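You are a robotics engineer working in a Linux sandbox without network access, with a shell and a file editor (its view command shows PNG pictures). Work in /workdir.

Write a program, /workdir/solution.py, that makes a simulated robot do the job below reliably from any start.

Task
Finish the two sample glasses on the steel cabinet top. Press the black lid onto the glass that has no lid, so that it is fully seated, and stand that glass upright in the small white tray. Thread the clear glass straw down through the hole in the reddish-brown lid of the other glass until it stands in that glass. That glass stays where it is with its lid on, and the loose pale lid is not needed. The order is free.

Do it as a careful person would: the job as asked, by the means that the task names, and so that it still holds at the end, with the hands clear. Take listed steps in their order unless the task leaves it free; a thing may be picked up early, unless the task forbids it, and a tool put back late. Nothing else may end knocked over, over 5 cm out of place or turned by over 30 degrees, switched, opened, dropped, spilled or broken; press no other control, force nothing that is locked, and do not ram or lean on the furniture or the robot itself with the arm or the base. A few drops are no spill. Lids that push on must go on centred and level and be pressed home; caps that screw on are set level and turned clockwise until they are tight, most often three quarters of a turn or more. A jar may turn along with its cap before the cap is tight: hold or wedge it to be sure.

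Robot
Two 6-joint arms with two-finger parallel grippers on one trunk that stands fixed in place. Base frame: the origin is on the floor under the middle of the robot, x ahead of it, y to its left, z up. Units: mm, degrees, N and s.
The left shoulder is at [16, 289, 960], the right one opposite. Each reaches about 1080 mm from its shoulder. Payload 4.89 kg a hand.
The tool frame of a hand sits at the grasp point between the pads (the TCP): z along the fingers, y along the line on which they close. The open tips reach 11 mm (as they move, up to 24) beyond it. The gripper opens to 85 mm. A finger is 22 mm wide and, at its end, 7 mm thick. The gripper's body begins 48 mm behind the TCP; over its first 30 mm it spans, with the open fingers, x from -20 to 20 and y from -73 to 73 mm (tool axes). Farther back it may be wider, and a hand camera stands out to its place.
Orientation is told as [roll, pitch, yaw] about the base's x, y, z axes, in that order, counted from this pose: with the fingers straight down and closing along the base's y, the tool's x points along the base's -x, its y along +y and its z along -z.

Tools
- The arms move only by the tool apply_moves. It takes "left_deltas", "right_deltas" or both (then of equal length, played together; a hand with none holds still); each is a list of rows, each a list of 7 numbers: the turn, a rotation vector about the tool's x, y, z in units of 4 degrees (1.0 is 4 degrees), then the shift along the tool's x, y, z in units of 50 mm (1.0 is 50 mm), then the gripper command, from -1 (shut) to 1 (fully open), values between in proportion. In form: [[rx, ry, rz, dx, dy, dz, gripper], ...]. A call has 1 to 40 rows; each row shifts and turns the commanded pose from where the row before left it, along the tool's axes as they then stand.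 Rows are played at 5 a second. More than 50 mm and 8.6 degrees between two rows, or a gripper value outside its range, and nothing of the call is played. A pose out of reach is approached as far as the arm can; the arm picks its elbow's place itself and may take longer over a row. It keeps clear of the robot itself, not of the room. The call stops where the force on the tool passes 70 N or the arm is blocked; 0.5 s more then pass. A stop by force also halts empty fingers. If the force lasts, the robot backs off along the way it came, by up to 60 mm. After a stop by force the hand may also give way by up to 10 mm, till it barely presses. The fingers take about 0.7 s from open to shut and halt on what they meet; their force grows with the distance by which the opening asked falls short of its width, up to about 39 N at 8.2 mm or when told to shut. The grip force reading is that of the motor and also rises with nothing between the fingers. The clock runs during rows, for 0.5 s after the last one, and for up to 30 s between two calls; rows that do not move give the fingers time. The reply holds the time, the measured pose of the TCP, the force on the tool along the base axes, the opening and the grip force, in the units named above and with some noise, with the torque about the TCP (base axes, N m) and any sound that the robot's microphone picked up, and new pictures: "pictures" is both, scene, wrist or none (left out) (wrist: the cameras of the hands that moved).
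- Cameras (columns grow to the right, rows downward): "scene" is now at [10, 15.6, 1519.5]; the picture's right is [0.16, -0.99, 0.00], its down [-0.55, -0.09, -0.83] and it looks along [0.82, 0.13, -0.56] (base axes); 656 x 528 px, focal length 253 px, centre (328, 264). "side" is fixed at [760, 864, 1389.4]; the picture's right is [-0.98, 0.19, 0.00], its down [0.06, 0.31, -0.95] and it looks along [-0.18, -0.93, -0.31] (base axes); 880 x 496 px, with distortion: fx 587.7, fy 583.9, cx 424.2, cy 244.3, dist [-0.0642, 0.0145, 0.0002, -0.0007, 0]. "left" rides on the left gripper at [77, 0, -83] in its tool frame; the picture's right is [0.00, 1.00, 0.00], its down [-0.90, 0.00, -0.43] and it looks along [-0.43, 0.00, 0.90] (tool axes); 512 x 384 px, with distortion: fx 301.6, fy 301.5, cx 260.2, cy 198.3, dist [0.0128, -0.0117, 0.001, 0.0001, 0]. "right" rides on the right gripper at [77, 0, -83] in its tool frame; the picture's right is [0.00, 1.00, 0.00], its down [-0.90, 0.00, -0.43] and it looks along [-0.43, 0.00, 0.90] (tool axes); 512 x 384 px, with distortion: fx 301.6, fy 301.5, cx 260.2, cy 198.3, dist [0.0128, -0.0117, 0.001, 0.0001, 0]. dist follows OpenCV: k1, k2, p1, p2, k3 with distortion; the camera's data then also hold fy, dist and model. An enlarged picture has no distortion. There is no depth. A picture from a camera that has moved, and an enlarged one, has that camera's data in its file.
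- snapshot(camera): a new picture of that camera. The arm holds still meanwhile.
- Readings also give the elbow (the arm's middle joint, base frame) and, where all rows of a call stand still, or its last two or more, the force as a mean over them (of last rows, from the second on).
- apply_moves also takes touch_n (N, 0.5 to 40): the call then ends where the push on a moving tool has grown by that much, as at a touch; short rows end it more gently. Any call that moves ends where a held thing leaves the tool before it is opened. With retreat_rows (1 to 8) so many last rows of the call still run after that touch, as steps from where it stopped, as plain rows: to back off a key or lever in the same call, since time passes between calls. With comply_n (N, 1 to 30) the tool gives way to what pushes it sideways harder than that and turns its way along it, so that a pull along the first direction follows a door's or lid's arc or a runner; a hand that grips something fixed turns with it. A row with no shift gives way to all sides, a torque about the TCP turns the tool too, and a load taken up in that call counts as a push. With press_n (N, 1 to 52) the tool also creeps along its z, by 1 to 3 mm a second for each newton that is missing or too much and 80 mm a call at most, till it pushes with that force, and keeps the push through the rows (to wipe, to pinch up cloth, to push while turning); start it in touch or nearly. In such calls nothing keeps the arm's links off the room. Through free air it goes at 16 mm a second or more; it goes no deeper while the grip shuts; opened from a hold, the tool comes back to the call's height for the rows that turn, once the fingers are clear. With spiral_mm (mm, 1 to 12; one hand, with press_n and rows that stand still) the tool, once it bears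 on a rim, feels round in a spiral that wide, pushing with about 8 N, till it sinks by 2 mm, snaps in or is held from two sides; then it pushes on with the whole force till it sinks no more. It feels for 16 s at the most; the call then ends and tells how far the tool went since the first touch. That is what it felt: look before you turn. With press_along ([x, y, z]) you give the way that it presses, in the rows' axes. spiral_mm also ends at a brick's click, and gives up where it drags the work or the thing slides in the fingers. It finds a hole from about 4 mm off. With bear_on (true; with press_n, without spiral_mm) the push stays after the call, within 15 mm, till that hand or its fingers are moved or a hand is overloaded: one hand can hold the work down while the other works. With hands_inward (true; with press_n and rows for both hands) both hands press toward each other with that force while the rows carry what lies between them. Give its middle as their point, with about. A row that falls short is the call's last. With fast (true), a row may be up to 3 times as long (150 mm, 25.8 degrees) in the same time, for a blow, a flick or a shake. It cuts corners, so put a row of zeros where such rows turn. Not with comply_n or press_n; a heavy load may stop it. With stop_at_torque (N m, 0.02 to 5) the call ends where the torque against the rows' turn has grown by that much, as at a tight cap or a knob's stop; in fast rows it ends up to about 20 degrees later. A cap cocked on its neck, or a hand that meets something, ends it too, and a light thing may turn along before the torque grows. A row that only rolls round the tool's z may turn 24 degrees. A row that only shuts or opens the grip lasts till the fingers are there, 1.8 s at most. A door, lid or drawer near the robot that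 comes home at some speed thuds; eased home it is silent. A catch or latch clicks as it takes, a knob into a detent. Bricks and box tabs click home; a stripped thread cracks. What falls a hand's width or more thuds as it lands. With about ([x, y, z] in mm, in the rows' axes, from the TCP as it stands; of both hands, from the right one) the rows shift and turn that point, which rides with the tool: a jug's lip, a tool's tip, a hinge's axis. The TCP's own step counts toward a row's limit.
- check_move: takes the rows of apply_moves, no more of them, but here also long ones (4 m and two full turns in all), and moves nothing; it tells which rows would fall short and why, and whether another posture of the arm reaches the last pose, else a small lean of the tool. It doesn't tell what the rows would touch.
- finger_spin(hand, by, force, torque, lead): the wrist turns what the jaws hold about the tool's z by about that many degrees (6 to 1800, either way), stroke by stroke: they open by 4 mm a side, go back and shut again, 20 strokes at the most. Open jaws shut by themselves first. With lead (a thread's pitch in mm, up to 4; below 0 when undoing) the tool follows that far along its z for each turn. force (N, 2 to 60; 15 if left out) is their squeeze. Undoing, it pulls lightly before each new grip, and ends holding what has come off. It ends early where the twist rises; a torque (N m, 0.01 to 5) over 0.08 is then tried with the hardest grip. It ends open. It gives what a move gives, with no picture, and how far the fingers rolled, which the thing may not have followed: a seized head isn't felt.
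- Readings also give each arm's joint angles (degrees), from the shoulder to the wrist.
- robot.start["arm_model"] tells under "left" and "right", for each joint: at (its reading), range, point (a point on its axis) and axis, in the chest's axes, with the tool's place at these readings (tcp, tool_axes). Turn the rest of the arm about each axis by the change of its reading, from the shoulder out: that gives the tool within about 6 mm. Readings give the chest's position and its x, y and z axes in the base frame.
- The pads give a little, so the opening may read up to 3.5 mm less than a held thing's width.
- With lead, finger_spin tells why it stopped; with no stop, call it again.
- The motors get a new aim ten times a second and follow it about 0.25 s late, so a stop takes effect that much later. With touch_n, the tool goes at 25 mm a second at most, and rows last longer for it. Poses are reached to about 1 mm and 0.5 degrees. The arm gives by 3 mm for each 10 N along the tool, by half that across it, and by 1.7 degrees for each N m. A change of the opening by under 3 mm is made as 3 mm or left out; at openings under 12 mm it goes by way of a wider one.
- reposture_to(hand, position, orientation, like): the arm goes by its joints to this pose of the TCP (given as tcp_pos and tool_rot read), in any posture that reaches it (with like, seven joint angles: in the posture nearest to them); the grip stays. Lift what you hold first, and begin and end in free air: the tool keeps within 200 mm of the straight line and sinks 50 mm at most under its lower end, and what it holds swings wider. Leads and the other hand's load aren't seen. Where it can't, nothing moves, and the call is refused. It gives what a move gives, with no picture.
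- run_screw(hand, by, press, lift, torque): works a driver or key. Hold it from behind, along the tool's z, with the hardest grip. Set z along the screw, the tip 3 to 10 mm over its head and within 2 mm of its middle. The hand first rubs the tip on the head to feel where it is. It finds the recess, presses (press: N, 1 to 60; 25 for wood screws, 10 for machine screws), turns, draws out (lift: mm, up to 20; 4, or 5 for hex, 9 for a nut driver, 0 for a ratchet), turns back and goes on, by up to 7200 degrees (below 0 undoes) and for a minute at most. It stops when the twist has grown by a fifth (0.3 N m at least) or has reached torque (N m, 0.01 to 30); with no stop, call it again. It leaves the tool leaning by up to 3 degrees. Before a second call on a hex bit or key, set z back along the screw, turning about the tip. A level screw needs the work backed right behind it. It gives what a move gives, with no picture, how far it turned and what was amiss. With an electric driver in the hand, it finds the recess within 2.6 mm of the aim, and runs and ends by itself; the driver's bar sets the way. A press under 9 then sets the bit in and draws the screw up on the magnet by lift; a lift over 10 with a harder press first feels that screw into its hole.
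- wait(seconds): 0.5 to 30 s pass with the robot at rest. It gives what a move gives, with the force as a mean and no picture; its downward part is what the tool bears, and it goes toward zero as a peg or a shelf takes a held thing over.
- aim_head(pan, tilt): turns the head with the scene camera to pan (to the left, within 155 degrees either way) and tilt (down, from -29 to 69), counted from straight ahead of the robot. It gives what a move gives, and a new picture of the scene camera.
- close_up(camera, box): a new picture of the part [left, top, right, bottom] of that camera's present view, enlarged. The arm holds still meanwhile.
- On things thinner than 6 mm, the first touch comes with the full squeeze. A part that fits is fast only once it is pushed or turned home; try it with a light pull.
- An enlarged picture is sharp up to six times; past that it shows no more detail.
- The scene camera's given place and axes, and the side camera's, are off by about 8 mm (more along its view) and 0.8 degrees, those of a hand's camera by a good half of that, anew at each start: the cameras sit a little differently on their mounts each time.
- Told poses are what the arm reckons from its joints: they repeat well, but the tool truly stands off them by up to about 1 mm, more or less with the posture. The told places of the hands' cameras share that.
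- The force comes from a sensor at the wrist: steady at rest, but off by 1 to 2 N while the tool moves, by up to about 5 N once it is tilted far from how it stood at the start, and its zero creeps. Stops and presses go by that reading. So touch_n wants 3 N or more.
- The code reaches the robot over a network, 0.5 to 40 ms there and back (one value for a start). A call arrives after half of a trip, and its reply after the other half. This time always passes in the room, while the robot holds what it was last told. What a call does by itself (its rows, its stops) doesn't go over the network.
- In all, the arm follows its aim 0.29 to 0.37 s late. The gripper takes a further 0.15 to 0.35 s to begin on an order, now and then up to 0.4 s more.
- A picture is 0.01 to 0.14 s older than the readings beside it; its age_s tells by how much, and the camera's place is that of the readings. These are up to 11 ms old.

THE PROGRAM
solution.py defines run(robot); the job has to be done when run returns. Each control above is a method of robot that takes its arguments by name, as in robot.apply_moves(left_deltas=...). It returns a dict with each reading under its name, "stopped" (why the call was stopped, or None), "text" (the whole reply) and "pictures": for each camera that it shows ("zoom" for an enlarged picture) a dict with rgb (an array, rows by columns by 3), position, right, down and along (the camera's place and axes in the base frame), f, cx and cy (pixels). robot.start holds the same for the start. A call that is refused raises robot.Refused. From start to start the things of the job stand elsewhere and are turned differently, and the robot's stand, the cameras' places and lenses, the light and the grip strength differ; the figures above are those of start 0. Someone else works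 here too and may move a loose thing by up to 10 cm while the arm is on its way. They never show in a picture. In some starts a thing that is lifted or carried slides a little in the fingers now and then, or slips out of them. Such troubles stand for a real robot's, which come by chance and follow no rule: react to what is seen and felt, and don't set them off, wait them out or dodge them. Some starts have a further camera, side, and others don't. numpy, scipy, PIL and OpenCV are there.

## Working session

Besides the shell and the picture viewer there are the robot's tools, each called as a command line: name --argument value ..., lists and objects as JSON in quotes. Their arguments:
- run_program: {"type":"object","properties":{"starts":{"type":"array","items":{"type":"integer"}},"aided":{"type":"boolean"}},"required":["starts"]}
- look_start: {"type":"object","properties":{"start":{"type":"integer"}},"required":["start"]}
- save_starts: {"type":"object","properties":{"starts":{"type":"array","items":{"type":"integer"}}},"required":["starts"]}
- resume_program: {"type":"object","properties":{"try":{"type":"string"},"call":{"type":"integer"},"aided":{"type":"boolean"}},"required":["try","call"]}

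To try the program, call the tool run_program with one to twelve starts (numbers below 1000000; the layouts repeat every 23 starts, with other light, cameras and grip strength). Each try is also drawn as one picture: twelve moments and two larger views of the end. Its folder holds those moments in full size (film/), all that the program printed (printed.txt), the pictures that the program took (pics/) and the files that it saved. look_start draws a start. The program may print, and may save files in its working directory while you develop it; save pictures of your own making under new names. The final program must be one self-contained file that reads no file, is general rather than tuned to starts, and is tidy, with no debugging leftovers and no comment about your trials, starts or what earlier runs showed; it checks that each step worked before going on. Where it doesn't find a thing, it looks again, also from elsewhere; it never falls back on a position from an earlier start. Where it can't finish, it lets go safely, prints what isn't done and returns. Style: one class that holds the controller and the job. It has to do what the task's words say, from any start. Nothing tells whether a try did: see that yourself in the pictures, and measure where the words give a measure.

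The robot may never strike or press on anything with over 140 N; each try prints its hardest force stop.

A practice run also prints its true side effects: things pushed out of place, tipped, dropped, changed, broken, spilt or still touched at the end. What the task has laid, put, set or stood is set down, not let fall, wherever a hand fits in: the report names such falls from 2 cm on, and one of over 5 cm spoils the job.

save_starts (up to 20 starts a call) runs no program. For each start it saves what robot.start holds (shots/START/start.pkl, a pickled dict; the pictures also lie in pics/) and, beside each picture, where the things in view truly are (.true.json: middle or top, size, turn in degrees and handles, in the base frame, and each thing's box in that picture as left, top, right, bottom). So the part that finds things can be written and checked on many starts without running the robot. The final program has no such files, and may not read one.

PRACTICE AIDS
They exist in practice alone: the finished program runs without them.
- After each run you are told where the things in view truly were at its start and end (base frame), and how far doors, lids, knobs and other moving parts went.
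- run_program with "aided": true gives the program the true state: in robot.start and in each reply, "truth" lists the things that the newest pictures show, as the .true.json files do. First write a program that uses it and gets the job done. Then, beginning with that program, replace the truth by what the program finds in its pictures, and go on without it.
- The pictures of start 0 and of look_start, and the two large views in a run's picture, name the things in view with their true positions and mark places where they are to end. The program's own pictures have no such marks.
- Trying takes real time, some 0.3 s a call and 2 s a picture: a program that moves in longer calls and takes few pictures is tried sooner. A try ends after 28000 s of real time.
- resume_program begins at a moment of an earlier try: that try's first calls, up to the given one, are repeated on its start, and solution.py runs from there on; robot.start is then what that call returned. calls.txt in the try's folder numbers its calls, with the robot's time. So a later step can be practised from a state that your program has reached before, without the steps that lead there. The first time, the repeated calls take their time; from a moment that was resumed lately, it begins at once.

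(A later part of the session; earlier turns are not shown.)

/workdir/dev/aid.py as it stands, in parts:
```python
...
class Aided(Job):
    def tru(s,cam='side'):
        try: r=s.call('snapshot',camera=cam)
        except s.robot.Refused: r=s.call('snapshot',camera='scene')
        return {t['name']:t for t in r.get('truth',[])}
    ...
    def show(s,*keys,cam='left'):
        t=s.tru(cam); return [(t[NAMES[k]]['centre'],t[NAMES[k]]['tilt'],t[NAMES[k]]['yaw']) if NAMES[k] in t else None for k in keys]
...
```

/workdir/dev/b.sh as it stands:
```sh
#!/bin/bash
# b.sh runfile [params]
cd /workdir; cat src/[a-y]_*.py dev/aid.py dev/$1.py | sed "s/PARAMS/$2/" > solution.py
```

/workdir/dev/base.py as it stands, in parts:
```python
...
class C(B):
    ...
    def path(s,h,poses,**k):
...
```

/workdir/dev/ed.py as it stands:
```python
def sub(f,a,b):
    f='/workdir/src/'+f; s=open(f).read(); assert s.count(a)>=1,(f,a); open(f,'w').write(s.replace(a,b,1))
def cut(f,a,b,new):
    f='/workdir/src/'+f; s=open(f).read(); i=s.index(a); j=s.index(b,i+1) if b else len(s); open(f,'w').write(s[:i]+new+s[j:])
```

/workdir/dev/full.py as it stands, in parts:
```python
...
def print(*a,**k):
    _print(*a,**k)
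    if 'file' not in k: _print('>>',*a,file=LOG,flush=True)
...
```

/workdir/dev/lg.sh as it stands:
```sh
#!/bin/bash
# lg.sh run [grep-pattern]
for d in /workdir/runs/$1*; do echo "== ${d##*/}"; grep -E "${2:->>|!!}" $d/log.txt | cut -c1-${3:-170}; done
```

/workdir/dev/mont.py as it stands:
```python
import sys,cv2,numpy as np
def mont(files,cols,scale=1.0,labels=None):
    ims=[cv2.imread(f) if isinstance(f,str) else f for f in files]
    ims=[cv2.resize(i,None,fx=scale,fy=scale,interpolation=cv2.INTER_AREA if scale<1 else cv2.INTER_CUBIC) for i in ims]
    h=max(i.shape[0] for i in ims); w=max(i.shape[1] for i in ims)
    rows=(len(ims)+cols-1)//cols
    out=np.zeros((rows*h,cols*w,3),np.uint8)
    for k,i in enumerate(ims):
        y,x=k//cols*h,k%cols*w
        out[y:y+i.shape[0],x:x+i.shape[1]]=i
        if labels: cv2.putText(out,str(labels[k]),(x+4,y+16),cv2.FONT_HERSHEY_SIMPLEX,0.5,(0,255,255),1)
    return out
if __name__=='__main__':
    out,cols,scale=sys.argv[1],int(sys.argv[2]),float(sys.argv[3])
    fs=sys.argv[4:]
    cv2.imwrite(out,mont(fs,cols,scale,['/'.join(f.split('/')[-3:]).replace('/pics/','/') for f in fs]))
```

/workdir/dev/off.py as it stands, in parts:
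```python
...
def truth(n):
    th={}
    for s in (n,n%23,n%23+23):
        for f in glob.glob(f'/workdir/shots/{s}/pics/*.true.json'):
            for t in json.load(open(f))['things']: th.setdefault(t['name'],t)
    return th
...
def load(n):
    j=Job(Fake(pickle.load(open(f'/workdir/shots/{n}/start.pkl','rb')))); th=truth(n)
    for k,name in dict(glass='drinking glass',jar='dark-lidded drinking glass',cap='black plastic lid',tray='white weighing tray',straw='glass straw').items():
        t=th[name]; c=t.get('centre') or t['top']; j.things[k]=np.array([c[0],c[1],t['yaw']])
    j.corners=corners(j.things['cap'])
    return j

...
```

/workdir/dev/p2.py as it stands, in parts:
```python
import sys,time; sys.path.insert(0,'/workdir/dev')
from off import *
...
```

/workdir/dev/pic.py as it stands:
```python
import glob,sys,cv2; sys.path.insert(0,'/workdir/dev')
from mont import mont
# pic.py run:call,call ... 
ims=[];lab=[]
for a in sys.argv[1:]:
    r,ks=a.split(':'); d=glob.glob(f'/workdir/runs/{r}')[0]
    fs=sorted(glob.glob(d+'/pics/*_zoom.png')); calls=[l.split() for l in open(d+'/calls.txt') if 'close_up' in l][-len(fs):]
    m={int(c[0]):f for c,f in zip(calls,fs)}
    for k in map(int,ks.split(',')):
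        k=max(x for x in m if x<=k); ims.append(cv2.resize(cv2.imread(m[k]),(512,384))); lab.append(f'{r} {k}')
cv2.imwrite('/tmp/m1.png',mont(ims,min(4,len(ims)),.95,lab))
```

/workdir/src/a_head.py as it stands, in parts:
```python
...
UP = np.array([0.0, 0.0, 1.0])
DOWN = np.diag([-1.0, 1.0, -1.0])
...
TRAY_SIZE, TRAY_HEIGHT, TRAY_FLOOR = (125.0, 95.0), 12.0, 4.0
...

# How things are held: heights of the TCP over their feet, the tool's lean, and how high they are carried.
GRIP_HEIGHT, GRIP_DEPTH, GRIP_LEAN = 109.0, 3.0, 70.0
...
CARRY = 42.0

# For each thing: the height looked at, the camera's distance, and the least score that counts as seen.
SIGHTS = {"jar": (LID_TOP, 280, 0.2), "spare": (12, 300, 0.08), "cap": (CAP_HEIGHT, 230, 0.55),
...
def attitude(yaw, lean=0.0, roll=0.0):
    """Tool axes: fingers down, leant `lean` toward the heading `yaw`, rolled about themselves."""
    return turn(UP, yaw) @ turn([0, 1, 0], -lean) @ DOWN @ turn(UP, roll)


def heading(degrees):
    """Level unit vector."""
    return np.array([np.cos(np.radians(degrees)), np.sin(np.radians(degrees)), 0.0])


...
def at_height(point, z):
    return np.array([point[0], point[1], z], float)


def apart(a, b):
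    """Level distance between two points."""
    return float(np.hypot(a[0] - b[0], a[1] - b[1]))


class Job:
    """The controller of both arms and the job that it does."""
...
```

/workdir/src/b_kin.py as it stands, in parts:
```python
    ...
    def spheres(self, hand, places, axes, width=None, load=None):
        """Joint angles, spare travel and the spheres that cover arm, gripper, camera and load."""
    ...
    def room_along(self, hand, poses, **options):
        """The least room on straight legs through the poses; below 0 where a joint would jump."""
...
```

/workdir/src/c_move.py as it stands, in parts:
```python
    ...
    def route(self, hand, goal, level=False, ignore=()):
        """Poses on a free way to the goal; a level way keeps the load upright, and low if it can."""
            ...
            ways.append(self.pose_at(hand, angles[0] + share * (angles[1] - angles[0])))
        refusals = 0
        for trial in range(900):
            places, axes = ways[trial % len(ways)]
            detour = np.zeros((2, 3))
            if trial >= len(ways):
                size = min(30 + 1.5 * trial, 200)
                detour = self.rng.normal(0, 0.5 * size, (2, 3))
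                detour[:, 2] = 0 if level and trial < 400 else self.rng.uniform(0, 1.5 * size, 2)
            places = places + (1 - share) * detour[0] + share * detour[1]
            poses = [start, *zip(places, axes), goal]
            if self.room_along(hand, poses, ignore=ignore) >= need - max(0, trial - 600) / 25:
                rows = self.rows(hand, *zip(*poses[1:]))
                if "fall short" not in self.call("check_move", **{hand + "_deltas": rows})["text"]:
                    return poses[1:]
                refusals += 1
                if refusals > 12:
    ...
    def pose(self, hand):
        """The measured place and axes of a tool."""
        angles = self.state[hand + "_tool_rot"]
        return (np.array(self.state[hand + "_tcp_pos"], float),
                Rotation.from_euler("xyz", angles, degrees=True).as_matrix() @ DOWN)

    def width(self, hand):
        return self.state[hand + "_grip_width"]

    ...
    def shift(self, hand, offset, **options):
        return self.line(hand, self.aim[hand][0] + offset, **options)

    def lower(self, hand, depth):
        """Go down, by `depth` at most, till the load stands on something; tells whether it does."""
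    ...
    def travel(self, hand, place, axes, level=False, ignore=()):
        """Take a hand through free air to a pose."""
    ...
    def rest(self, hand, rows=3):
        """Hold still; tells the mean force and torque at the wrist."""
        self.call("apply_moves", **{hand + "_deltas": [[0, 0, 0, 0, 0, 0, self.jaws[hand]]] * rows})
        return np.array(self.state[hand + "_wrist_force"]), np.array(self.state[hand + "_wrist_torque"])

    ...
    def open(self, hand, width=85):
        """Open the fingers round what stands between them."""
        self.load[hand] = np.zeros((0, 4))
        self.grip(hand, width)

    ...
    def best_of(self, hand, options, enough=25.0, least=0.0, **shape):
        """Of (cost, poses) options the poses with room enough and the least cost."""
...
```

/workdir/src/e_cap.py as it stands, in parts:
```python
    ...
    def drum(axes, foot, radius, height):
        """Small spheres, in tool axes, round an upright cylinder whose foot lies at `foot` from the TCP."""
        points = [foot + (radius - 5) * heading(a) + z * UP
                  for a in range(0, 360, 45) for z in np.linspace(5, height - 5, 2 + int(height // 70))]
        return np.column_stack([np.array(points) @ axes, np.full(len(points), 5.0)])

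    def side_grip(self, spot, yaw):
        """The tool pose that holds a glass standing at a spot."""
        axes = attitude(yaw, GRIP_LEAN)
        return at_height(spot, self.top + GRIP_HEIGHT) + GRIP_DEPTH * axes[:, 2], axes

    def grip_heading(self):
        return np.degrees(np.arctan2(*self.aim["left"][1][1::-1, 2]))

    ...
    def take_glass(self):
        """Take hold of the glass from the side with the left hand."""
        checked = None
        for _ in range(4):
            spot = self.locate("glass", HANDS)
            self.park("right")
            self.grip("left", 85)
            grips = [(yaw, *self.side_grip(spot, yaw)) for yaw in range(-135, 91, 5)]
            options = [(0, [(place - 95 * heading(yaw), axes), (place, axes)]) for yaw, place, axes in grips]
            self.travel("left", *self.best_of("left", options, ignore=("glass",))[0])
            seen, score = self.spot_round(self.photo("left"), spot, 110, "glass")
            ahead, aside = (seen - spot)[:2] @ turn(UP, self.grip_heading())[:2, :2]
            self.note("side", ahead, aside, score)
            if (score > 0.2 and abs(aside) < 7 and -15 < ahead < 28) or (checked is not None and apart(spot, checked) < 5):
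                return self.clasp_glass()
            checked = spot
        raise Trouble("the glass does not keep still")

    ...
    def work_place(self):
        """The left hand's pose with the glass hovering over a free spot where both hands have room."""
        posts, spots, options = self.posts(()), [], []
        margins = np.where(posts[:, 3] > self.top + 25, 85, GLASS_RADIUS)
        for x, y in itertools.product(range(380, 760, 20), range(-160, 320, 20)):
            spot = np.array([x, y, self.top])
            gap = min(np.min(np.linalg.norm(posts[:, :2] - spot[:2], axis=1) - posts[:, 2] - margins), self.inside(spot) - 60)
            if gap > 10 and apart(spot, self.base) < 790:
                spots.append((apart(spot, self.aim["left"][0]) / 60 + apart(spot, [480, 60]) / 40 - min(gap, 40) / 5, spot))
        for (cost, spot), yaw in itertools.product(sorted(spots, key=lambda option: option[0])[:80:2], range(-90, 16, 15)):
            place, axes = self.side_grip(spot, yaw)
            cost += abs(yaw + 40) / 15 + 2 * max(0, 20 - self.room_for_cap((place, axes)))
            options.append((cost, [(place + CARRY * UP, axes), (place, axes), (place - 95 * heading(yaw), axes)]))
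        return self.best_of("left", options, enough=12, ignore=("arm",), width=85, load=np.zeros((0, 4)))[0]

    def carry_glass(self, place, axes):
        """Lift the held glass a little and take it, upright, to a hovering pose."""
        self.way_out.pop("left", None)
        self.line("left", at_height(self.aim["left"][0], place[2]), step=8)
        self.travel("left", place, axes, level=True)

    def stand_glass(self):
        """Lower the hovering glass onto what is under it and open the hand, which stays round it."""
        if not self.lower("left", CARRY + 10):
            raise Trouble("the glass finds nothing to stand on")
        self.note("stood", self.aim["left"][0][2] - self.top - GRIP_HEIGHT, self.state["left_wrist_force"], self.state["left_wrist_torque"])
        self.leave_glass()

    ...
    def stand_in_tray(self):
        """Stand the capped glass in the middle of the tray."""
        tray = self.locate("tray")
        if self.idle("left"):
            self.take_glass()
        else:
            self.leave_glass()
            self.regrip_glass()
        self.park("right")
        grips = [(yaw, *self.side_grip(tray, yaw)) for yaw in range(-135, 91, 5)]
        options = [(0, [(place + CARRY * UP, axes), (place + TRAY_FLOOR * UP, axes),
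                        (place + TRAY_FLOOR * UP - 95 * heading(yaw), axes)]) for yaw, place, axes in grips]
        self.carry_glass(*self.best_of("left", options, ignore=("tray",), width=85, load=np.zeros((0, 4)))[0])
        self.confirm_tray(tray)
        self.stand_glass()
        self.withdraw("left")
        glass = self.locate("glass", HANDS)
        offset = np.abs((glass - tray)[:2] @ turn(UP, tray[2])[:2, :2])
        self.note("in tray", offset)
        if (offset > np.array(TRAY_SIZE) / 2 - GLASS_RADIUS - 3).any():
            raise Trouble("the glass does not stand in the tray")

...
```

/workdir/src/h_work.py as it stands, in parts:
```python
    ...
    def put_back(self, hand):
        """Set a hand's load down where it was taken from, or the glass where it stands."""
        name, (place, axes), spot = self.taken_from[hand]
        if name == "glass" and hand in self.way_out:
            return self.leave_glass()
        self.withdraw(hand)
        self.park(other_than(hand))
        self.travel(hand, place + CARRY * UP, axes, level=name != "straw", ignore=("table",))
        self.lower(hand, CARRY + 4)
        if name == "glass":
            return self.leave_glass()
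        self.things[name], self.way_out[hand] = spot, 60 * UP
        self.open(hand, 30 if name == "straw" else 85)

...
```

View /workdir/runs/111_start47/film.png

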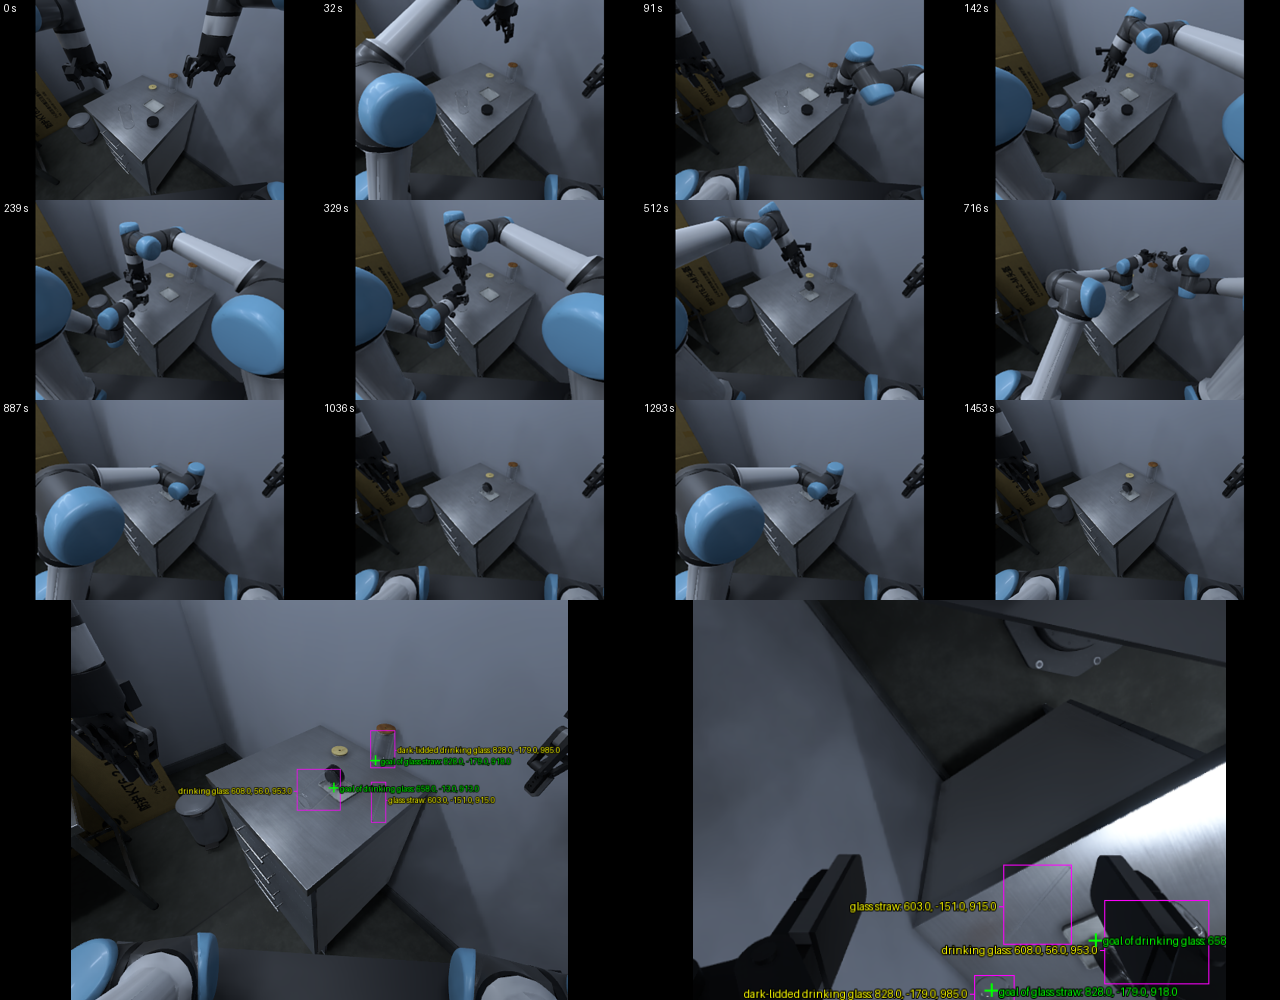

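```bash
cd /workdir; python dev/pic.py '111_start47:194,203,213' '110_start0:229,235' '110_start6:93,278,284'; sed -n '194,213p' runs/111_start47/calls.txt | tr '\n' ';'; ls runs/111_start47/film; grep -h -E "stood|borne" runs/111_*/log.txt
```

```text
194 339.6 s close_up;195 340.5 s apply_moves;196 341.3 s apply_moves;197 343.8 s apply_moves;198 343.8 s check_move;199 348.0 s apply_moves;200 350.6 s apply_moves;201 350.6 s check_move;202 354.2 s apply_moves;203 354.2 s close_up;204 355.8 s apply_moves;205 358.7 s apply_moves;206 359.6 s apply_moves;207 360.8 s apply_moves;208 361.6 s apply_moves;209 363.4 s apply_moves;210 365.6 s apply_moves;211 365.7 s check_move;212 371.7 s apply_moves;213 371.7 s close_up;00_0s.png
01_32s.png
02_91s.png
03_142s.png
04_239s.png
05_329s.png
06_512s.png
07_716s.png
08_887s.png
09_1036s.png
10_1293s.png
11_1453s.png
104 173s borne 10.3
105 174s stood -0.68 [0.8, -0.2, 0.2] [-0.12, 0.13, -0.1]
227 402s borne 12.0
228 403s stood 3.12 [-0.1, 0.6, 0.8] [-0.06, 0.03, -0.11]
100 152s borne 10.7
101 153s stood -0.83 [3.4, -2.1, -1.5] [0.03, -0.06, -0.02]
219 384s borne 8.1
220 385s stood 2.67 [3.1, -2.5, -2.4] [0.03, -0.34, 0.09]
118 211s borne 10.2
119 212s stood -0.83 [-1.4, -1.7, -0.8] [0.01, -0.17, 0.42]
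241 443s borne 8.1
242 444s stood 3.27 [-2.1, -1.8, -1.0] [0.13, -0.3, 0.44]
317 577s borne 6.2
389 708s borne 7.4
474 850s borne 6.2
 88 137s borne 9.6
 89 138s stood 41.94 [0.4, 0.8, 2.7] [0.12, 0.16, -0.1]
214 374s borne 7.5
215 375s stood 2.04 [2.0, 1.3, 3.1] [0.06, 0.08, -0.18]
 86 136s borne 10.8
 87 136s stood -1.14 [-1.8, 0.3, 2.5] [0.09, 0.14, 0.06]
207 361s borne 8.4
208 362s stood 25.96 [-1.3, -0.1, 3.1] [0.12, 0.07, 0.09]
508 752s borne 6.7
605 889s borne 5.3
701 1025s borne 7.2
797 1161s borne 6.2
892 1295s borne 6.3
1002 1441s borne 7.6
 91 151s borne 10.7
 92 152s stood -1.47 [1.9, -1.2, 3.5] [0.32, 0.02, 0.01]
212 390s borne 8.1
213 390s stood 7.13 [1.1, -1.7, 1.0] [0.22, 0.03, 0.21]
```

View /tmp/m1.png

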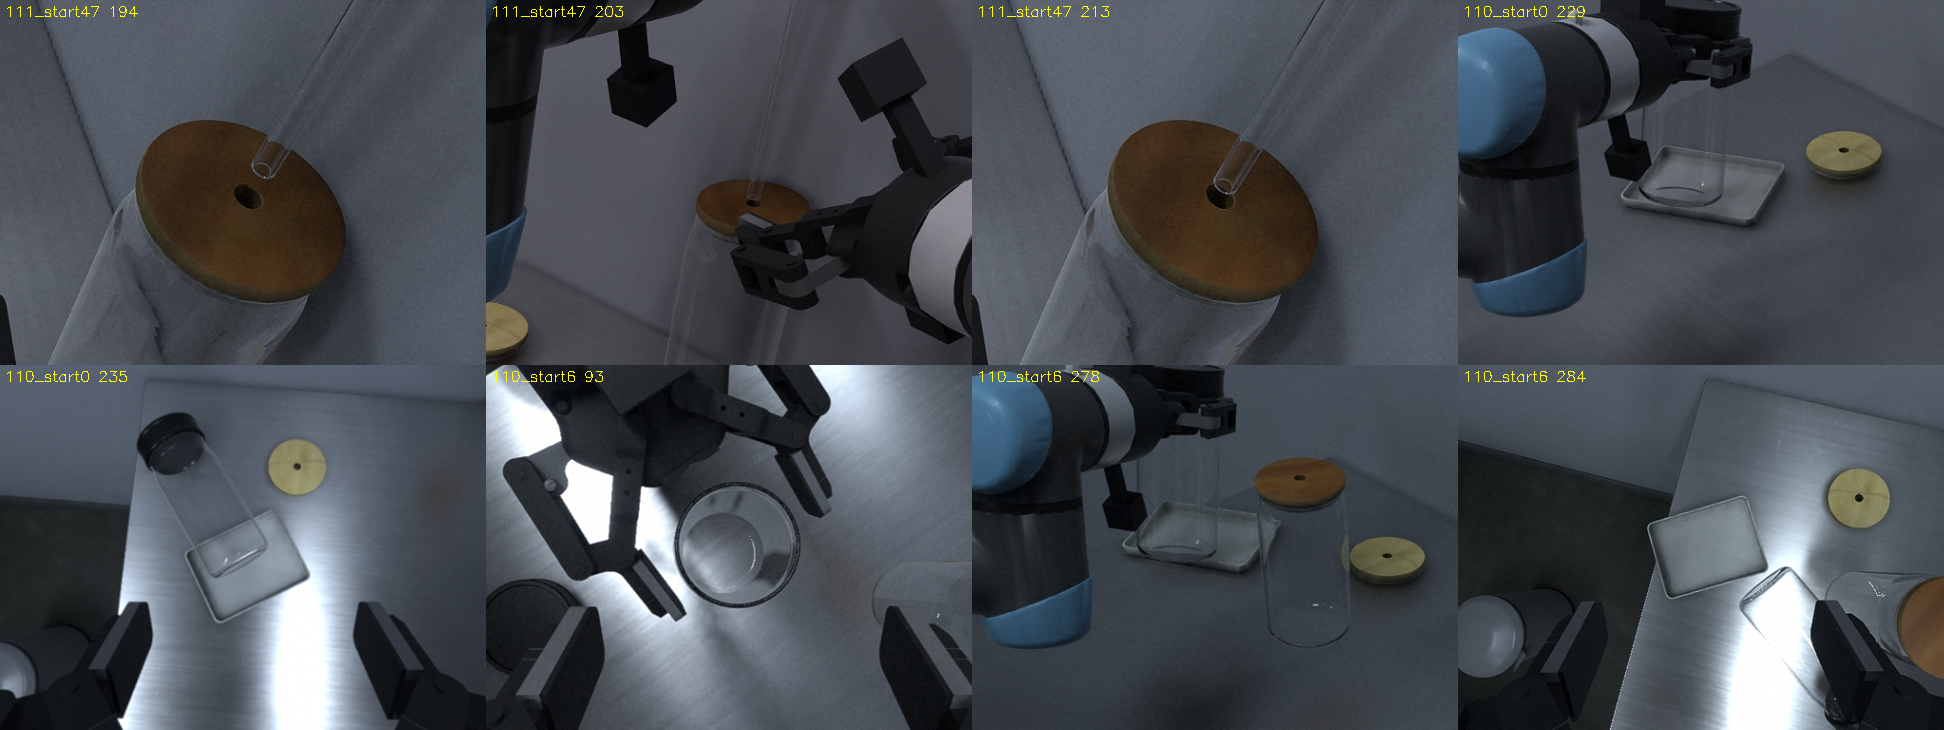

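```bash
cd /workdir; ls runs/111_start47/pics | wc -l; ls runs/111_start47/pics | head -3; cat > dev/t_slide.py <<'E'
Job.note=lambda s,*a:None
def run(robot):
    s=Aided(robot); s.jaws={'left':-1.,'right':1.}
    def rep(tag):
        t=s.tru('scene'); g=t.get('drinking glass'); p,R=s.pose('left')
        print(tag,'%.1fs'%s.state['clock'],'tcp',p,'rel',None if g is None else np.array(g['centre'])-p,None if g is None else g['tilt'],'w',s.width('left'),'gf',s.state['left_grip_force'],'F',s.state['left_wrist_force'],s.state['left_wrist_torque'])
    rep('start')
    for i in range(4):
        s.shift('left',10.5*UP,step=8); rep('up')
    for i in range(8):
        s.shift('left',[17,-10,0],step=20); rep('go')
    for i in range(3):
        s.rest('left',5); rep('rest')
E
dev/b.sh t_slide
```

```text
442
000_left.json
000_left.png
000_right.json
```

resume_program --try "111_start47" --call 197 --aided true

```text
start 47: the program crashed; ended at 344 s after 0 calls; force stops 0; side effects: glass is still touched; picture: runs/112_start47/film.png
truly, at the start (base frame, mm): drinking glass middle [501.0, 147.0, 985.0], turned 151.0 degrees; white weighing tray top [655.0, -12.0, 913.0], turned 43.0 degrees; glass straw middle [595.0, -148.0, 915.0], turned 164.0 degrees; dark-lidded drinking glass middle [821.0, -176.0, 985.0], turned -171.0 degrees; black plastic lid middle [495.0, 0.0, 927.0], turned -45.0 degrees
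truly, at the end (base frame, mm): drinking glass middle [517.0, 160.0, 985.0], turned 112.0 degrees; white weighing tray top [655.0, -12.0, 913.0], turned 43.0 degrees; glass straw middle [595.0, -148.0, 915.0], turned 164.0 degrees; dark-lidded drinking glass middle [821.0, -176.0, 985.0], turned -171.0 degrees; black plastic lid middle [517.0, 160.0, 1067.0], turned 143.0 degrees; weighing tray middle [655.0, -12.0, 917.0], turned 43.0 degrees; top supply cabinet drawer middle [654.0, 124.0, 779.0], slid to 0.0 (shut 0.0, open 475.0); second supply cabinet drawer middle [654.0, 124.0, 635.0], slid to 0.0 (shut 0.0, open 475.0); bamboo lid middle [888.0, -17.0, 919.0], turned -45.0 degrees; dark bamboo lid middle [821.0, -176.0, 1058.0], turned -171.0 degrees
truly, parts that move: top supply cabinet drawer slides from 0 (shut) to 475 (open) mm: 0 at the start, 0 to 0 on the way, 0 at the end; second supply cabinet drawer slides from 0 (shut) to 475 (open) mm: 0 at the start, 0 to 0 on the way, 0 at the end
Traceback (most recent call last):
  File "solution.py", line 1446, in run
    s=Aided(robot); s.jaws={'left':-1.,'right':1.}
  File "solution.py", line 97, in __init__
    self.read_cameras(robot.start)
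    ~~~~~~~~~~~~~~~~~^^^^^^^^^^^^^
  File "solution.py", line 427, in read_cameras
    picture = start["pictures"][name]
              ~~~~~~~~~~~~~~~~~^^^^^^
KeyError: 'scene'
```

```bash
cd /workdir; sed -i '1a Job.read_cameras=lambda s,st:None\nJob.read_arm_model=lambda s,st:None' dev/t_slide.py; dev/b.sh t_slide
```

```text
(no output)
```

resume_program --try "111_start47" --call 197 --aided true

```text
start 47: the program ran to its end; ended at 360 s after 31 calls; force stops 0; side effects: glass is still touched; black lid is still touched; picture: runs/113_start47/film.png
truly, at the start (base frame, mm): drinking glass middle [501.0, 147.0, 985.0], turned 151.0 degrees; white weighing tray top [655.0, -12.0, 913.0], turned 43.0 degrees; glass straw middle [595.0, -148.0, 915.0], turned 164.0 degrees; dark-lidded drinking glass middle [821.0, -176.0, 985.0], turned -171.0 degrees; black plastic lid middle [495.0, 0.0, 927.0], turned -45.0 degrees
truly, at the end (base frame, mm): drinking glass middle [630.0, 85.0, 1005.0], turned 111.0 degrees; white weighing tray top [655.0, -12.0, 913.0], turned 43.0 degrees; glass straw middle [595.0, -148.0, 915.0], turned 164.0 degrees; dark-lidded drinking glass middle [821.0, -176.0, 985.0], turned -171.0 degrees; black plastic lid middle [652.0, 80.0, 1084.0], turned 143.0 degrees; weighing tray middle [655.0, -12.0, 917.0], turned 43.0 degrees; top supply cabinet drawer middle [654.0, 124.0, 779.0], slid to 0.0 (shut 0.0, open 475.0); bamboo lid middle [888.0, -17.0, 919.0], turned -45.0 degrees; dark bamboo lid middle [821.0, -176.0, 1058.0], turned -171.0 degrees; second supply cabinet drawer middle [654.0, 124.0, 635.0], slid to 0.0 (shut 0.0, open 475.0)
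truly, parts that move: top supply cabinet drawer slides from 0 (shut) to 475 (open) mm: 0 at the start, 0 to 0 on the way, 0 at the end; second supply cabinet drawer slides from 0 (shut) to 475 (open) mm: 0 at the start, 0 to 0 on the way, 0 at the end
start 343.8s tcp [ 520.3  159.1 1019.1] rel [ -3.3   0.9 -34.1] 0 w 67.2 gf 32.6 F [-2.6, 0.3, 1.2] [0.03, 0.12, 0.06]
up 344.8s tcp [ 519.6  159.1 1029.9] rel [ -3.6   0.9 -33.9] 0 w 67.2 gf 32.6 F [-2.2, 0.7, -0.8] [-0.04, 0.06, -0.01]
up 345.9s tcp [ 519.8  159.  1040.9] rel [ -3.8   1.  -34.9] 0 w 67.2 gf 32.8 F [-2.2, 0.5, -1.4] [-0.05, -0.02, 0.01]
up 346.9s tcp [ 520.1  159.  1050.8] rel [ -3.1   1.  -34.8] 0 w 67.2 gf 32.9 F [-2.4, 0.6, -1.0] [-0.04, 0.01, 0.01]
up 347.9s tcp [ 519.6  158.6 1061. ] rel [ -3.6   1.4 -34. ] 0 w 67.2 gf 32.7 F [-1.9, 0.4, -1.1] [-0.02, 0.03, 0.03]
go 348.8s tcp [ 536.8  148.8 1061.8] rel [ -3.8   1.2 -34.8] 0 w 67.2 gf 32.7 F [-1.8, 0.6, -0.9] [-0.04, 0.07, 0.0]
go 349.6s tcp [ 553.1  138.7 1061.2] rel [-25.1   7.3 -56.2] 16 w 66.0 gf 4.5 F [0.4, 0.3, -0.4] [0.06, -0.08, 0.06]
go 351.1s tcp [ 570.3  128.9 1061. ] rel [-25.3   7.1 -56. ] 16 w 66.0 gf 32.4 F [-2.2, 0.2, -0.6] [-0.02, 0.03, 0.07]
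go 351.9s tcp [ 587.3  118.7 1061.5] rel [-25.3   6.3 -55.5] 16 w 66.0 gf 32.5 F [-2.1, 0.5, -1.0] [-0.08, 0.01, 0.03]
go 352.8s tcp [ 604.4  108.6 1061.1] rel [-25.4   6.4 -56.1] 16 w 66.0 gf 32.3 F [-2.7, 0.8, -0.7] [-0.05, 0.0, -0.01]
go 353.6s tcp [ 621.5   98.8 1061. ] rel [-25.5   7.2 -56. ] 16 w 66.0 gf 32.3 F [-2.5, 1.2, -0.8] [-0.07, -0.02, -0.06]
go 354.5s tcp [ 638.5   88.4 1061.6] rel [-25.5   6.6 -56.6] 16 w 66.0 gf 33.1 F [-2.8, 0.6, -0.8] [-0.04, 0.0, 0.01]
go 355.3s tcp [ 655.6   78.5 1061.3] rel [-25.6   6.5 -56.3] 16 w 66.0 gf 32.5 F [-2.5, 0.2, -0.8] [-0.02, 0.0, 0.08]
rest 356.9s tcp [ 655.5   78.7 1061.2] rel [-25.5   6.3 -56.2] 16 w 66.0 gf 32.4 F [-2.4, 0.2, -0.9] [-0.03, 0.01, 0.08]
rest 358.6s tcp [ 655.5   78.7 1061.2] rel [-25.5   6.3 -56.2] 16 w 66.0 gf 32.5 F [-2.3, 0.4, -0.9] [-0.04, 0.01, 0.05]
rest 360.2s tcp [ 655.5   78.7 1061.2] rel [-25.5   6.3 -56.2] 16 w 66.0 gf 32.2 F [-2.3, 0.4, -0.8] [-0.03, 0.03, 0.04]
```

```bash
cd /workdir; dev/lg.sh 111_start47 '>>|!!|pinch|tip|offset|bump|entered|short' 130 | sed -n '61,95p'; cat > dev/t_stick.py <<'E'
Job.note=lambda s,*a:None
Job.read_cameras=lambda s,st:None
Job.read_arm_model=lambda s,st:None
def run(robot):
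    s=Aided(robot); s.jaws={'left':-1.,'right':1.}
    def rep(tag,st=None):
        p,R=s.pose('left'); print(tag,'%.1fs'%s.state['clock'],'tcp',p,'F',s.state['left_wrist_force'],st)
    rep('start'); s.rest('left'); rep('rest')
    for i in range(3):
        st=s.shift('left',-20*UP,step=4,touch_n=4); rep('fast',st)
    for i in range(4):
        st=s.shift('left',-10*UP,step=2); rep('plain',st)
    print(s.show('jar','straw',cam='scene'))
E
dev/b.sh t_stick
```

```text
558 837s tip right [-1.37 -0.34 -0.  ] [ 0.54  0.33 12.  ] 0.66
561 838s tip right [-1.36 -0.36  0.  ] [ 0.54  0.32 12.  ] 0.67
563 840s tip scene [ 1.13 -0.77 -0.  ] [-14.16   2.26  12.  ] 0.61
566 842s tip right [-0.84 -0.45  0.  ] [-9.63 -0.1  12.  ] 0.57
569 844s tip right [-0.89 -0.44 -0.  ] [-9.42 -0.07 12.  ] 0.58
572 845s tip right [-0.82 -0.45 -0.  ] [-9.6  -0.08 12.  ] 0.59
575 849s tip scene [ 0.88 -0.64  0.  ] [-0.06 -0.89 12.  ] 0.73
578 851s tip right [-1.4  -0.34  0.  ] [-0.88 -0.3  12.  ] 0.63
581 852s tip right [-1.36 -0.36  0.  ] [-0.9  -0.33 12.  ] 0.65
584 854s tip right [-1.38 -0.38 -0.  ] [-0.86 -0.28 12.  ] 0.63
586 856s tip scene [ 1.78 -1.09  0.  ] [-16.43   3.25  12.  ] 0.6
589 857s tip right [-0.83 -0.36 -0.  ] [-10.26   0.05  12.  ] 0.54
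592 859s tip right [-0.76 -0.43  0.  ] [-10.34   0.18  12.  ] 0.57
595 860s tip right [-0.83 -0.38 -0.  ] [-10.2    0.07  12.  ] 0.54
>> thread_straw: the straw's tip does not find the hole
628 933s pinch (180, 5, 180, 0) [ 1.13 -0.11 -3.31]
634 946s tip scene [ 1.01 -0.79 -0.  ] [-24.94   4.95  12.  ] 0.25
637 952s tip right [-1.34 -0.09  0.  ] [13.23  4.13 12.  ] 0.58
641 965s tip right [-1.01 -0.15  0.  ] [14.5  -0.59 12.  ] 0.56
644 966s tip right [-1.17 -0.13 -0.  ] [14.56 -0.51 12.  ] 0.58
646 969s tip scene [ 0.88 -0.67 -0.  ] [ 5.94 -1.76 12.  ] 0.57
649 970s tip right [-1.01 -0.1  -0.  ] [ 3.54 -0.17 12.  ] 0.67
652 972s tip right [-1.04 -0.09  0.  ] [ 3.56 -0.2  12.  ] 0.65
655 973s tip right [-1.06 -0.13 -0.  ] [ 3.56 -0.16 12.  ] 0.69
657 976s tip scene [ 0.88 -0.66 -0.  ] [-9.5   2.03 12.  ] 0.7
660 977s tip right [-0.48 -0.14 -0.  ] [-6.58  0.19 12.  ] 0.61
663 978s tip right [-0.51 -0.14 -0.  ] [-6.61  0.16 12.  ] 0.63
666 980s tip right [-0.39 -0.13 -0.  ] [-6.66  0.2  12.  ] 0.61
669 984s tip scene [ 0.88 -0.66 -0.  ] [ 2.19 -1.39 12.  ] 0.66
672 986s tip right [-1.03 -0.15  0.  ] [ 0.93 -0.54 12.  ] 0.65
675 987s tip right [-1.04 -0.13  0.  ] [ 0.94 -0.53 12.  ] 0.68
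678 989s tip right [-1.03 -0.09  0.  ] [ 0.89 -0.55 12.  ] 0.66
680 991s tip scene [ 1.09 -0.72 -0.  ] [-13.22   2.46  12.  ] 0.59
683 993s tip right [-0.55 -0.24 -0.  ] [-8.24 -0.14 12.  ] 0.59
686 994s tip right [-0.54 -0.21  0.  ] [-8.33 -0.19 12.  ] 0.59
```

resume_program --try "111_start23" --call 302 --aided true

```text
start 23: the program ran to its end; ended at 558 s after 9 calls; force stops 0; side effects: straw is still touched; picture: runs/114_start23/film.png
truly, at the start (base frame, mm): drinking glass middle [620.0, 219.0, 985.0], turned 93.0 degrees; white weighing tray top [831.0, 171.0, 913.0], turned -104.0 degrees; glass straw middle [578.0, -61.0, 915.0], turned 103.0 degrees; dark-lidded drinking glass middle [711.0, -165.0, 985.0], turned -178.0 degrees; black plastic lid middle [460.0, 36.0, 927.0], turned -45.0 degrees; dark bamboo lid middle [711.0, -165.0, 1058.0], turned -178.0 degrees
truly, at the end (base frame, mm): drinking glass middle [832.0, 170.0, 989.0], turned 56.0 degrees; white weighing tray top [831.0, 171.0, 913.0], turned -104.0 degrees; glass straw middle [712.0, -166.0, 1094.0], turned 39.0 degrees; dark-lidded drinking glass middle [712.0, -165.0, 985.0], turned -178.0 degrees; dark bamboo lid middle [712.0, -165.0, 1058.0], turned -178.0 degrees; black plastic lid middle [832.0, 170.0, 1070.0], turned -172.0 degrees; bamboo lid middle [882.0, 48.0, 919.0], turned -45.0 degrees; weighing tray middle [831.0, 171.0, 917.0], turned -104.0 degrees
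truly, parts that move: top supply cabinet drawer slides from 0 (shut) to 475 (open) mm: 0 at the start, 0 to 0 on the way, 0 at the end; second supply cabinet drawer slides from 0 (shut) to 475 (open) mm: 0 at the start, 0 to 0 on the way, 0 at the end
start 546.5s tcp [ 695.2 -150.9 1229.3] F [-2.8, -1.7, -1.3] None
rest 547.8s tcp [ 695.1 -150.9 1229.4] F [-2.6, -2.0, -1.4] None
fast 549.4s tcp [ 695.9 -150.  1216.5] F [-2.0, -1.3, -1.7] stopped in row 5 (left hand): the force on the tool changed by as much as was asked (hand on the other arm); the commanded pose now lies on the row's line, as far along as the tool got
fast 550.6s tcp [ 695.9 -150.3 1213.2] F [-1.7, -1.1, -2.4] stopped in row 3 (left hand): the force on the tool changed by as much as was asked (hand on the other arm); the commanded pose now lies on the row's line, as far along as the tool got
fast 551.6s tcp [ 695.9 -150.8 1212.9] F [-2.1, -1.7, -2.2] stopped in row 3 (left hand): the force on the tool changed by as much as was asked; the commanded pose now lies on the row's line, as far along as the tool got
plain 553.3s tcp [ 696.5 -150.7 1203.7] F [-1.0, -0.7, -0.2] None
plain 555.0s tcp [ 696.5 -151.4 1193.4] F [-1.0, 0.2, 0.3] None
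plain 556.6s tcp [ 696.7 -150.5 1183.7] F [-1.6, -0.6, 1.5] None
plain 558.3s tcp [ 696.  -151.  1173.2] F [-1.9, -0.2, -0.2] None
[([712.0, -165.0, 985.0], 0, -178.0), ([712.0, -166.0, 1094.0], 90, 39.0)]
```

```bash
cd /workdir; cat dev/p2.py; cat > /tmp/e2.py <<'E'
import sys; sys.path.insert(0,'/workdir/dev')
from ed import *
cut('a_head.py','# How things are held','# For each thing','''# How things are held. The open glass is taken with leaning fingers; the capped one with level fingers right under
# the cap, on which it hangs upright if the grip gives. For each: the TCP's height, the tool's lean, the height carried.
OPEN_GRIP, CAPPED_GRIP = (109.0, 70.0, 12.0), (131.0, 90.0, 27.0)
GRIP_DEPTH, CAP_GRIP, STRAW_GRIP = 3.0, 27.0, 20.0
PLUG = np.array([0.0, 0.0, CAP_GRIP])

''')
cut('e_cap.py','    def side_grip(','    def grip_heading(','''    def glass_grip(self):
        return CAPPED_GRIP if self.capped else OPEN_GRIP

    def side_grip(self, spot, yaw, grip=None):
        """The tool pose that holds a glass standing at a spot."""
        height, lean, _ = grip or self.glass_grip()
        axes = attitude(yaw, lean)
        return at_height(spot, self.top + height) + GRIP_DEPTH * axes[:, 2], axes

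''')
sub('e_cap.py','''self.travel("left", *self.best_of("left", options, ignore=("glass",))[0])''','''self.travel("left", *self.best_of("left", options, ignore=("glass", "table"))[0], ignore=("table",))''')
sub('e_cap.py','''            if (score > 0.2 and abs(aside) < 7 and -15 < ahead < 28) or (checked is not None and apart(spot, checked) < 5):
''','''            in_place = not self.capped and score > 0.2 and abs(aside) < 7 and -15 < ahead < 28
            if in_place or (checked is not None and apart(spot, checked) < 5):
''')
sub('e_cap.py','''            options.append((cost, [(place + CARRY * UP, axes), (place, axes), (place - 95 * heading(yaw), axes)]))
        return self.best_of("left", options, enough=12, ignore=("arm",), width=85, load=np.zeros((0, 4)))[0]''','''            options.append((cost, [(place + OPEN_GRIP[2] * UP, axes), self.side_grip(spot, yaw, CAPPED_GRIP),
                                   (place, axes), (place - 95 * heading(yaw), axes)]))
        return self.best_of("left", options, enough=12, ignore=("arm",), width=85, load=np.zeros((0, 4)))[0]''')
sub('e_cap.py','''self.travel("left", place, axes, level=True)''','''self.travel("left", place, axes, level=True, ignore=("table", *over))''')
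sub('e_cap.py','''def carry_glass(self, place, axes):''','''def carry_glass(self, place, axes, over=()):''')
sub('e_cap.py','''self.lower("left", CARRY + 10)''','''self.lower("left", self.glass_grip()[2] + 10)''')
sub('e_cap.py','''self.top - GRIP_HEIGHT''','''self.top - self.glass_grip()[0]''')
sub('e_cap.py','''        options = [(0, [(place + CARRY * UP, axes), (place + TRAY_FLOOR * UP, axes),''','''        options = [(0, [(place + CAPPED_GRIP[2] * UP, axes), (place + TRAY_FLOOR * UP, axes),''')
sub('e_cap.py','''self.carry_glass(*self.best_of("left", options, ignore=("tray",), width=85, load=np.zeros((0, 4)))[0])''','''self.carry_glass(*self.best_of("left", options, ignore=("table",), width=85, load=np.zeros((0, 4)))[0], ["tray"])''')
sub('c_move.py','''detour[:, 2] = 0 if level and trial < 400 else self.rng.uniform(0, 1.5 * size, 2)''','''detour[:, 2] = self.rng.uniform(0, max(0, trial - 300) / 3 if level else 1.5 * size, 2)''') if 'detour[:, 2] = 0' in open('/workdir/src/c_move.py').read() else sub('b_kin.py','''detour[:, 2] = 0 if level and trial < 400 else self.rng.uniform(0, 1.5 * size, 2)''','''detour[:, 2] = self.rng.uniform(0, max(0, trial - 300) / 3 if level else 1.5 * size, 2)''')
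sub('h_work.py','''        self.travel(hand, place + CARRY * UP, axes, level=name != "straw", ignore=("table",))
        self.lower(hand, CARRY + 4)''','''        height = self.glass_grip()[2] if name == "glass" else 40
        self.travel(hand, place + height * UP, axes, level=name != "straw", ignore=("table",))
        self.lower(hand, height + 4)''')
E
python /tmp/e2.py; grep -n "CARRY\|GRIP_LEAN\|GRIP_HEIGHT" src/*.py
cat > dev/p5.py <<'E'
import sys,time; sys.path.insert(0,'/workdir/dev')
from off import *
Job.note=lambda s,*a:None
def setpose(j,hand,p,R,w):
    j.aim[hand]=(p,R); j.state=dict(j.state); j.state[hand+'_tcp_pos']=p; j.state[hand+'_tool_rot']=Rotation.from_matrix(R@DOWN).as_euler('xyz',degrees=True); j.state[hand+'_grip_width']=w
def way(j,goal,ign):
    t=time.time(); st=j.aim['left']; poses=j.route('left',goal,True,ign)
    L=sum(np.linalg.norm(b[0]-a[0]) for a,b in zip([st]+poses,poses)); 
    return 'len %.0f rise %.0f room %.0f %.1fs'%(L,max(p[0][2] for p in poses)-goal[0][2],j.room_along('left',[st]+poses,ignore=ign),time.time()-t)
for n in map(int,sys.argv[1:]) if len(sys.argv)>1 else range(23):
    j=load(n); j.surveyed=True; j.call=lambda *a,**k:{'text':''}
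    th=truth(n); 
    if 'bamboo lid' in th: j.things['spare']=np.array(th['bamboo lid']['centre'])
    setpose(j,'right',np.array([300,-330,1260.]),attitude(10),85); setpose(j,'left',np.array([300,330,1260.]),attitude(-10),85)
    try:
        spot=j.things['glass']; grips=[(yaw,*j.side_grip(spot,yaw)) for yaw in range(-135,91,5)]
        p,R=j.best_of('left',[(0,[(place-95*heading(yaw),axes),(place,axes)]) for yaw,place,axes in grips],ignore=('glass','table'))[1]
        setpose(j,'left',p+12*UP,R,68); j.load['left']=j.drum(R,at_height(spot,j.top)-p,36,148); del j.things['glass']
        wp=j.work_place(); a=way(j,wp,('table',))
        yaw=np.degrees(np.arctan2(wp[1][1,2],wp[1][0,2])); j.capped=True; del j.things['cap']
        p,R=j.side_grip(wp[0],yaw); setpose(j,'left',p+27*UP,R,68); j.load['left']=j.drum(R,at_height(wp[0],j.top)-p,36,172)
        tray=j.things['tray']; grips=[(yaw,*j.side_grip(tray,yaw)) for yaw in range(-135,91,5)]
        o=[(0,[(place+27*UP,axes),(place+4*UP,axes),(place+4*UP-95*heading(yaw),axes)]) for yaw,place,axes in grips]
        g=j.best_of('left',o,ignore=('table',),width=85,load=np.zeros((0,4)))
        print(n,wp[0][:2],round(yaw),a,'| tray room %.0f'%j.room_along('left',g,ignore=('table',),width=85,load=np.zeros((0,4))),round(np.degrees(np.arctan2(g[0][1][1,2],g[0][1][0,2]))),way(j,g[0],('table','tray')))
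    except Trouble as e: print(n,e)
E
python dev/p5.py
```

```text
import sys,time; sys.path.insert(0,'/workdir/dev')
from off import *
for n in range(23):
    j=load(n); j.surveyed=True; g=j.things.pop('glass'); j.aim['left']=j.side_grip(g,-20); t=time.time()
    try:
        p,R=j.work_place(); print(n,p[:2].round(),round(np.degrees(np.arctan2(R[1,2],R[0,2]))),round(j.room_for_cap((p-CARRY*UP,R))),'%.1fs'%(time.time()-t),end=' | ')
    except Trouble as e: print(n,e)
0 the left hand finds no room to work
1 the left hand finds no room to work
2 the left hand finds no room to work
3 the left hand finds no room to work
4 the left hand finds no room to work
5 the left hand finds no room to work
6 the left hand finds no room to work
7 the left hand finds no room to work
8 the left hand finds no room to work
9 the left hand finds no room to work
10 the left hand finds no room to work
11 the left hand finds no room to work
12 the left hand finds no room to work
13 the left hand finds no room to work
14 the left hand finds no room to work
15 the left hand finds no room to work
16 the left hand finds no room to work
17 the left hand finds no room to work
18 the left hand finds no room to work
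19 the left hand finds no room to work
20 the left hand finds no room to work
21 the left hand finds no room to work
22 the left hand finds no room to work
```

```bash
cd /workdir; cat > dev/p6.py <<'E'
import sys,time; sys.path.insert(0,'/workdir/dev')
from off import *
j=load(0); j.surveyed=True; print(j.limits)
for spot in ([520,140],[830,170],[655,-12],[912,157]):
  for lean,h in ((70,109),(80,131),(90,131)):
    out=[]
    for yaw in (-90,-60,-40,-20,0,30,60):
        p,R=j.side_grip(np.array([*spot,911.]),yaw,(h,lean,0))
        a,sp,c,r=j.spheres('left',p,R,width=85); z=c[0,:,2]-r-911; z[c[0,:,0]<120]=999
        out.append('%d: sp%d z%d@%d'%(yaw,sp[0],z.min(),z.argmin()))
    print(spot,lean,' | '.join(out))
E
python dev/p6.py
```

```text
[[-170.  170.]
 [ -95.  112.]
 [   2.  164.]
 [ -66.  273.]
 [-170.  170.]
 [-175.  175.]]
[520, 140] 70 -90: sp8 z34@28 | -60: sp15 z34@28 | -40: sp15 z34@28 | -20: sp17 z31@18 | 0: sp23 z32@18 | 30: sp14 z34@28 | 60: sp8 z34@28
[520, 140] 80 -90: sp1 z37@28 | -60: sp8 z18@18 | -40: sp16 z8@18 | -20: sp17 z7@18 | 0: sp25 z7@18 | 30: sp7 z19@18 | 60: sp1 z37@28
[520, 140] 90 -90: sp-8 z21@28 | -60: sp5 z-36@18 | -40: sp8 z-36@18 | -20: sp8 z-36@18 | 0: sp14 z-36@18 | 30: sp4 z-36@18 | 60: sp-8 z21@28
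[830, 170] 70 -90: sp7 z34@28 | -60: sp16 z34@28 | -40: sp36 z34@28 | -20: sp60 z31@18 | 0: sp64 z31@18 | 30: sp29 z34@28 | 60: sp6 z34@28
[830, 170] 80 -90: sp0 z37@28 | -60: sp10 z16@18 | -40: sp33 z8@18 | -20: sp50 z7@18 | 0: sp52 z7@18 | 30: sp25 z10@18 | 60: sp-2 z37@28
[830, 170] 90 -90: sp-8 z21@28 | -60: sp7 z-36@18 | -40: sp32 z-36@18 | -20: sp37 z-36@18 | 0: sp39 z-36@18 | 30: sp24 z-36@18 | 60: sp-9 z-36@18
[655, -12] 70 -90: sp7 z34@28 | -60: sp31 z34@28 | -40: sp48 z31@18 | -20: sp50 z31@18 | 0: sp42 z34@18 | 30: sp12 z34@28 | 60: sp9 z34@28
[655, -12] 80 -90: sp-2 z37@28 | -60: sp27 z9@18 | -40: sp44 z7@18 | -20: sp44 z7@18 | 0: sp40 z8@18 | 30: sp5 z22@18 | 60: sp2 z37@28
[655, -12] 90 -90: sp-8 z-36@18 | -60: sp26 z-36@18 | -40: sp29 z-36@18 | -20: sp30 z-36@18 | 0: sp36 z-36@18 | 30: sp2 z-36@18 | 60: sp-8 z21@28
[912, 157] 70 -90: sp6 z30@1 | -60: sp17 z34@28 | -40: sp37 z34@28 | -20: sp61 z31@18 | 0: sp59 z31@18 | 30: sp30 z34@28 | 60: sp7 z34@28
[912, 157] 80 -90: sp-1 z27@1 | -60: sp11 z15@18 | -40: sp34 z8@18 | -20: sp58 z7@18 | 0: sp56 z7@18 | 30: sp26 z9@18 | 60: sp-2 z37@28
[912, 157] 90 -90: sp-16 z3@1 | -60: sp9 z-36@18 | -40: sp33 z-36@18 | -20: sp46 z-36@18 | 0: sp48 z-36@18 | 30: sp25 z-36@18 | 60: sp-16 z-36@18
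```

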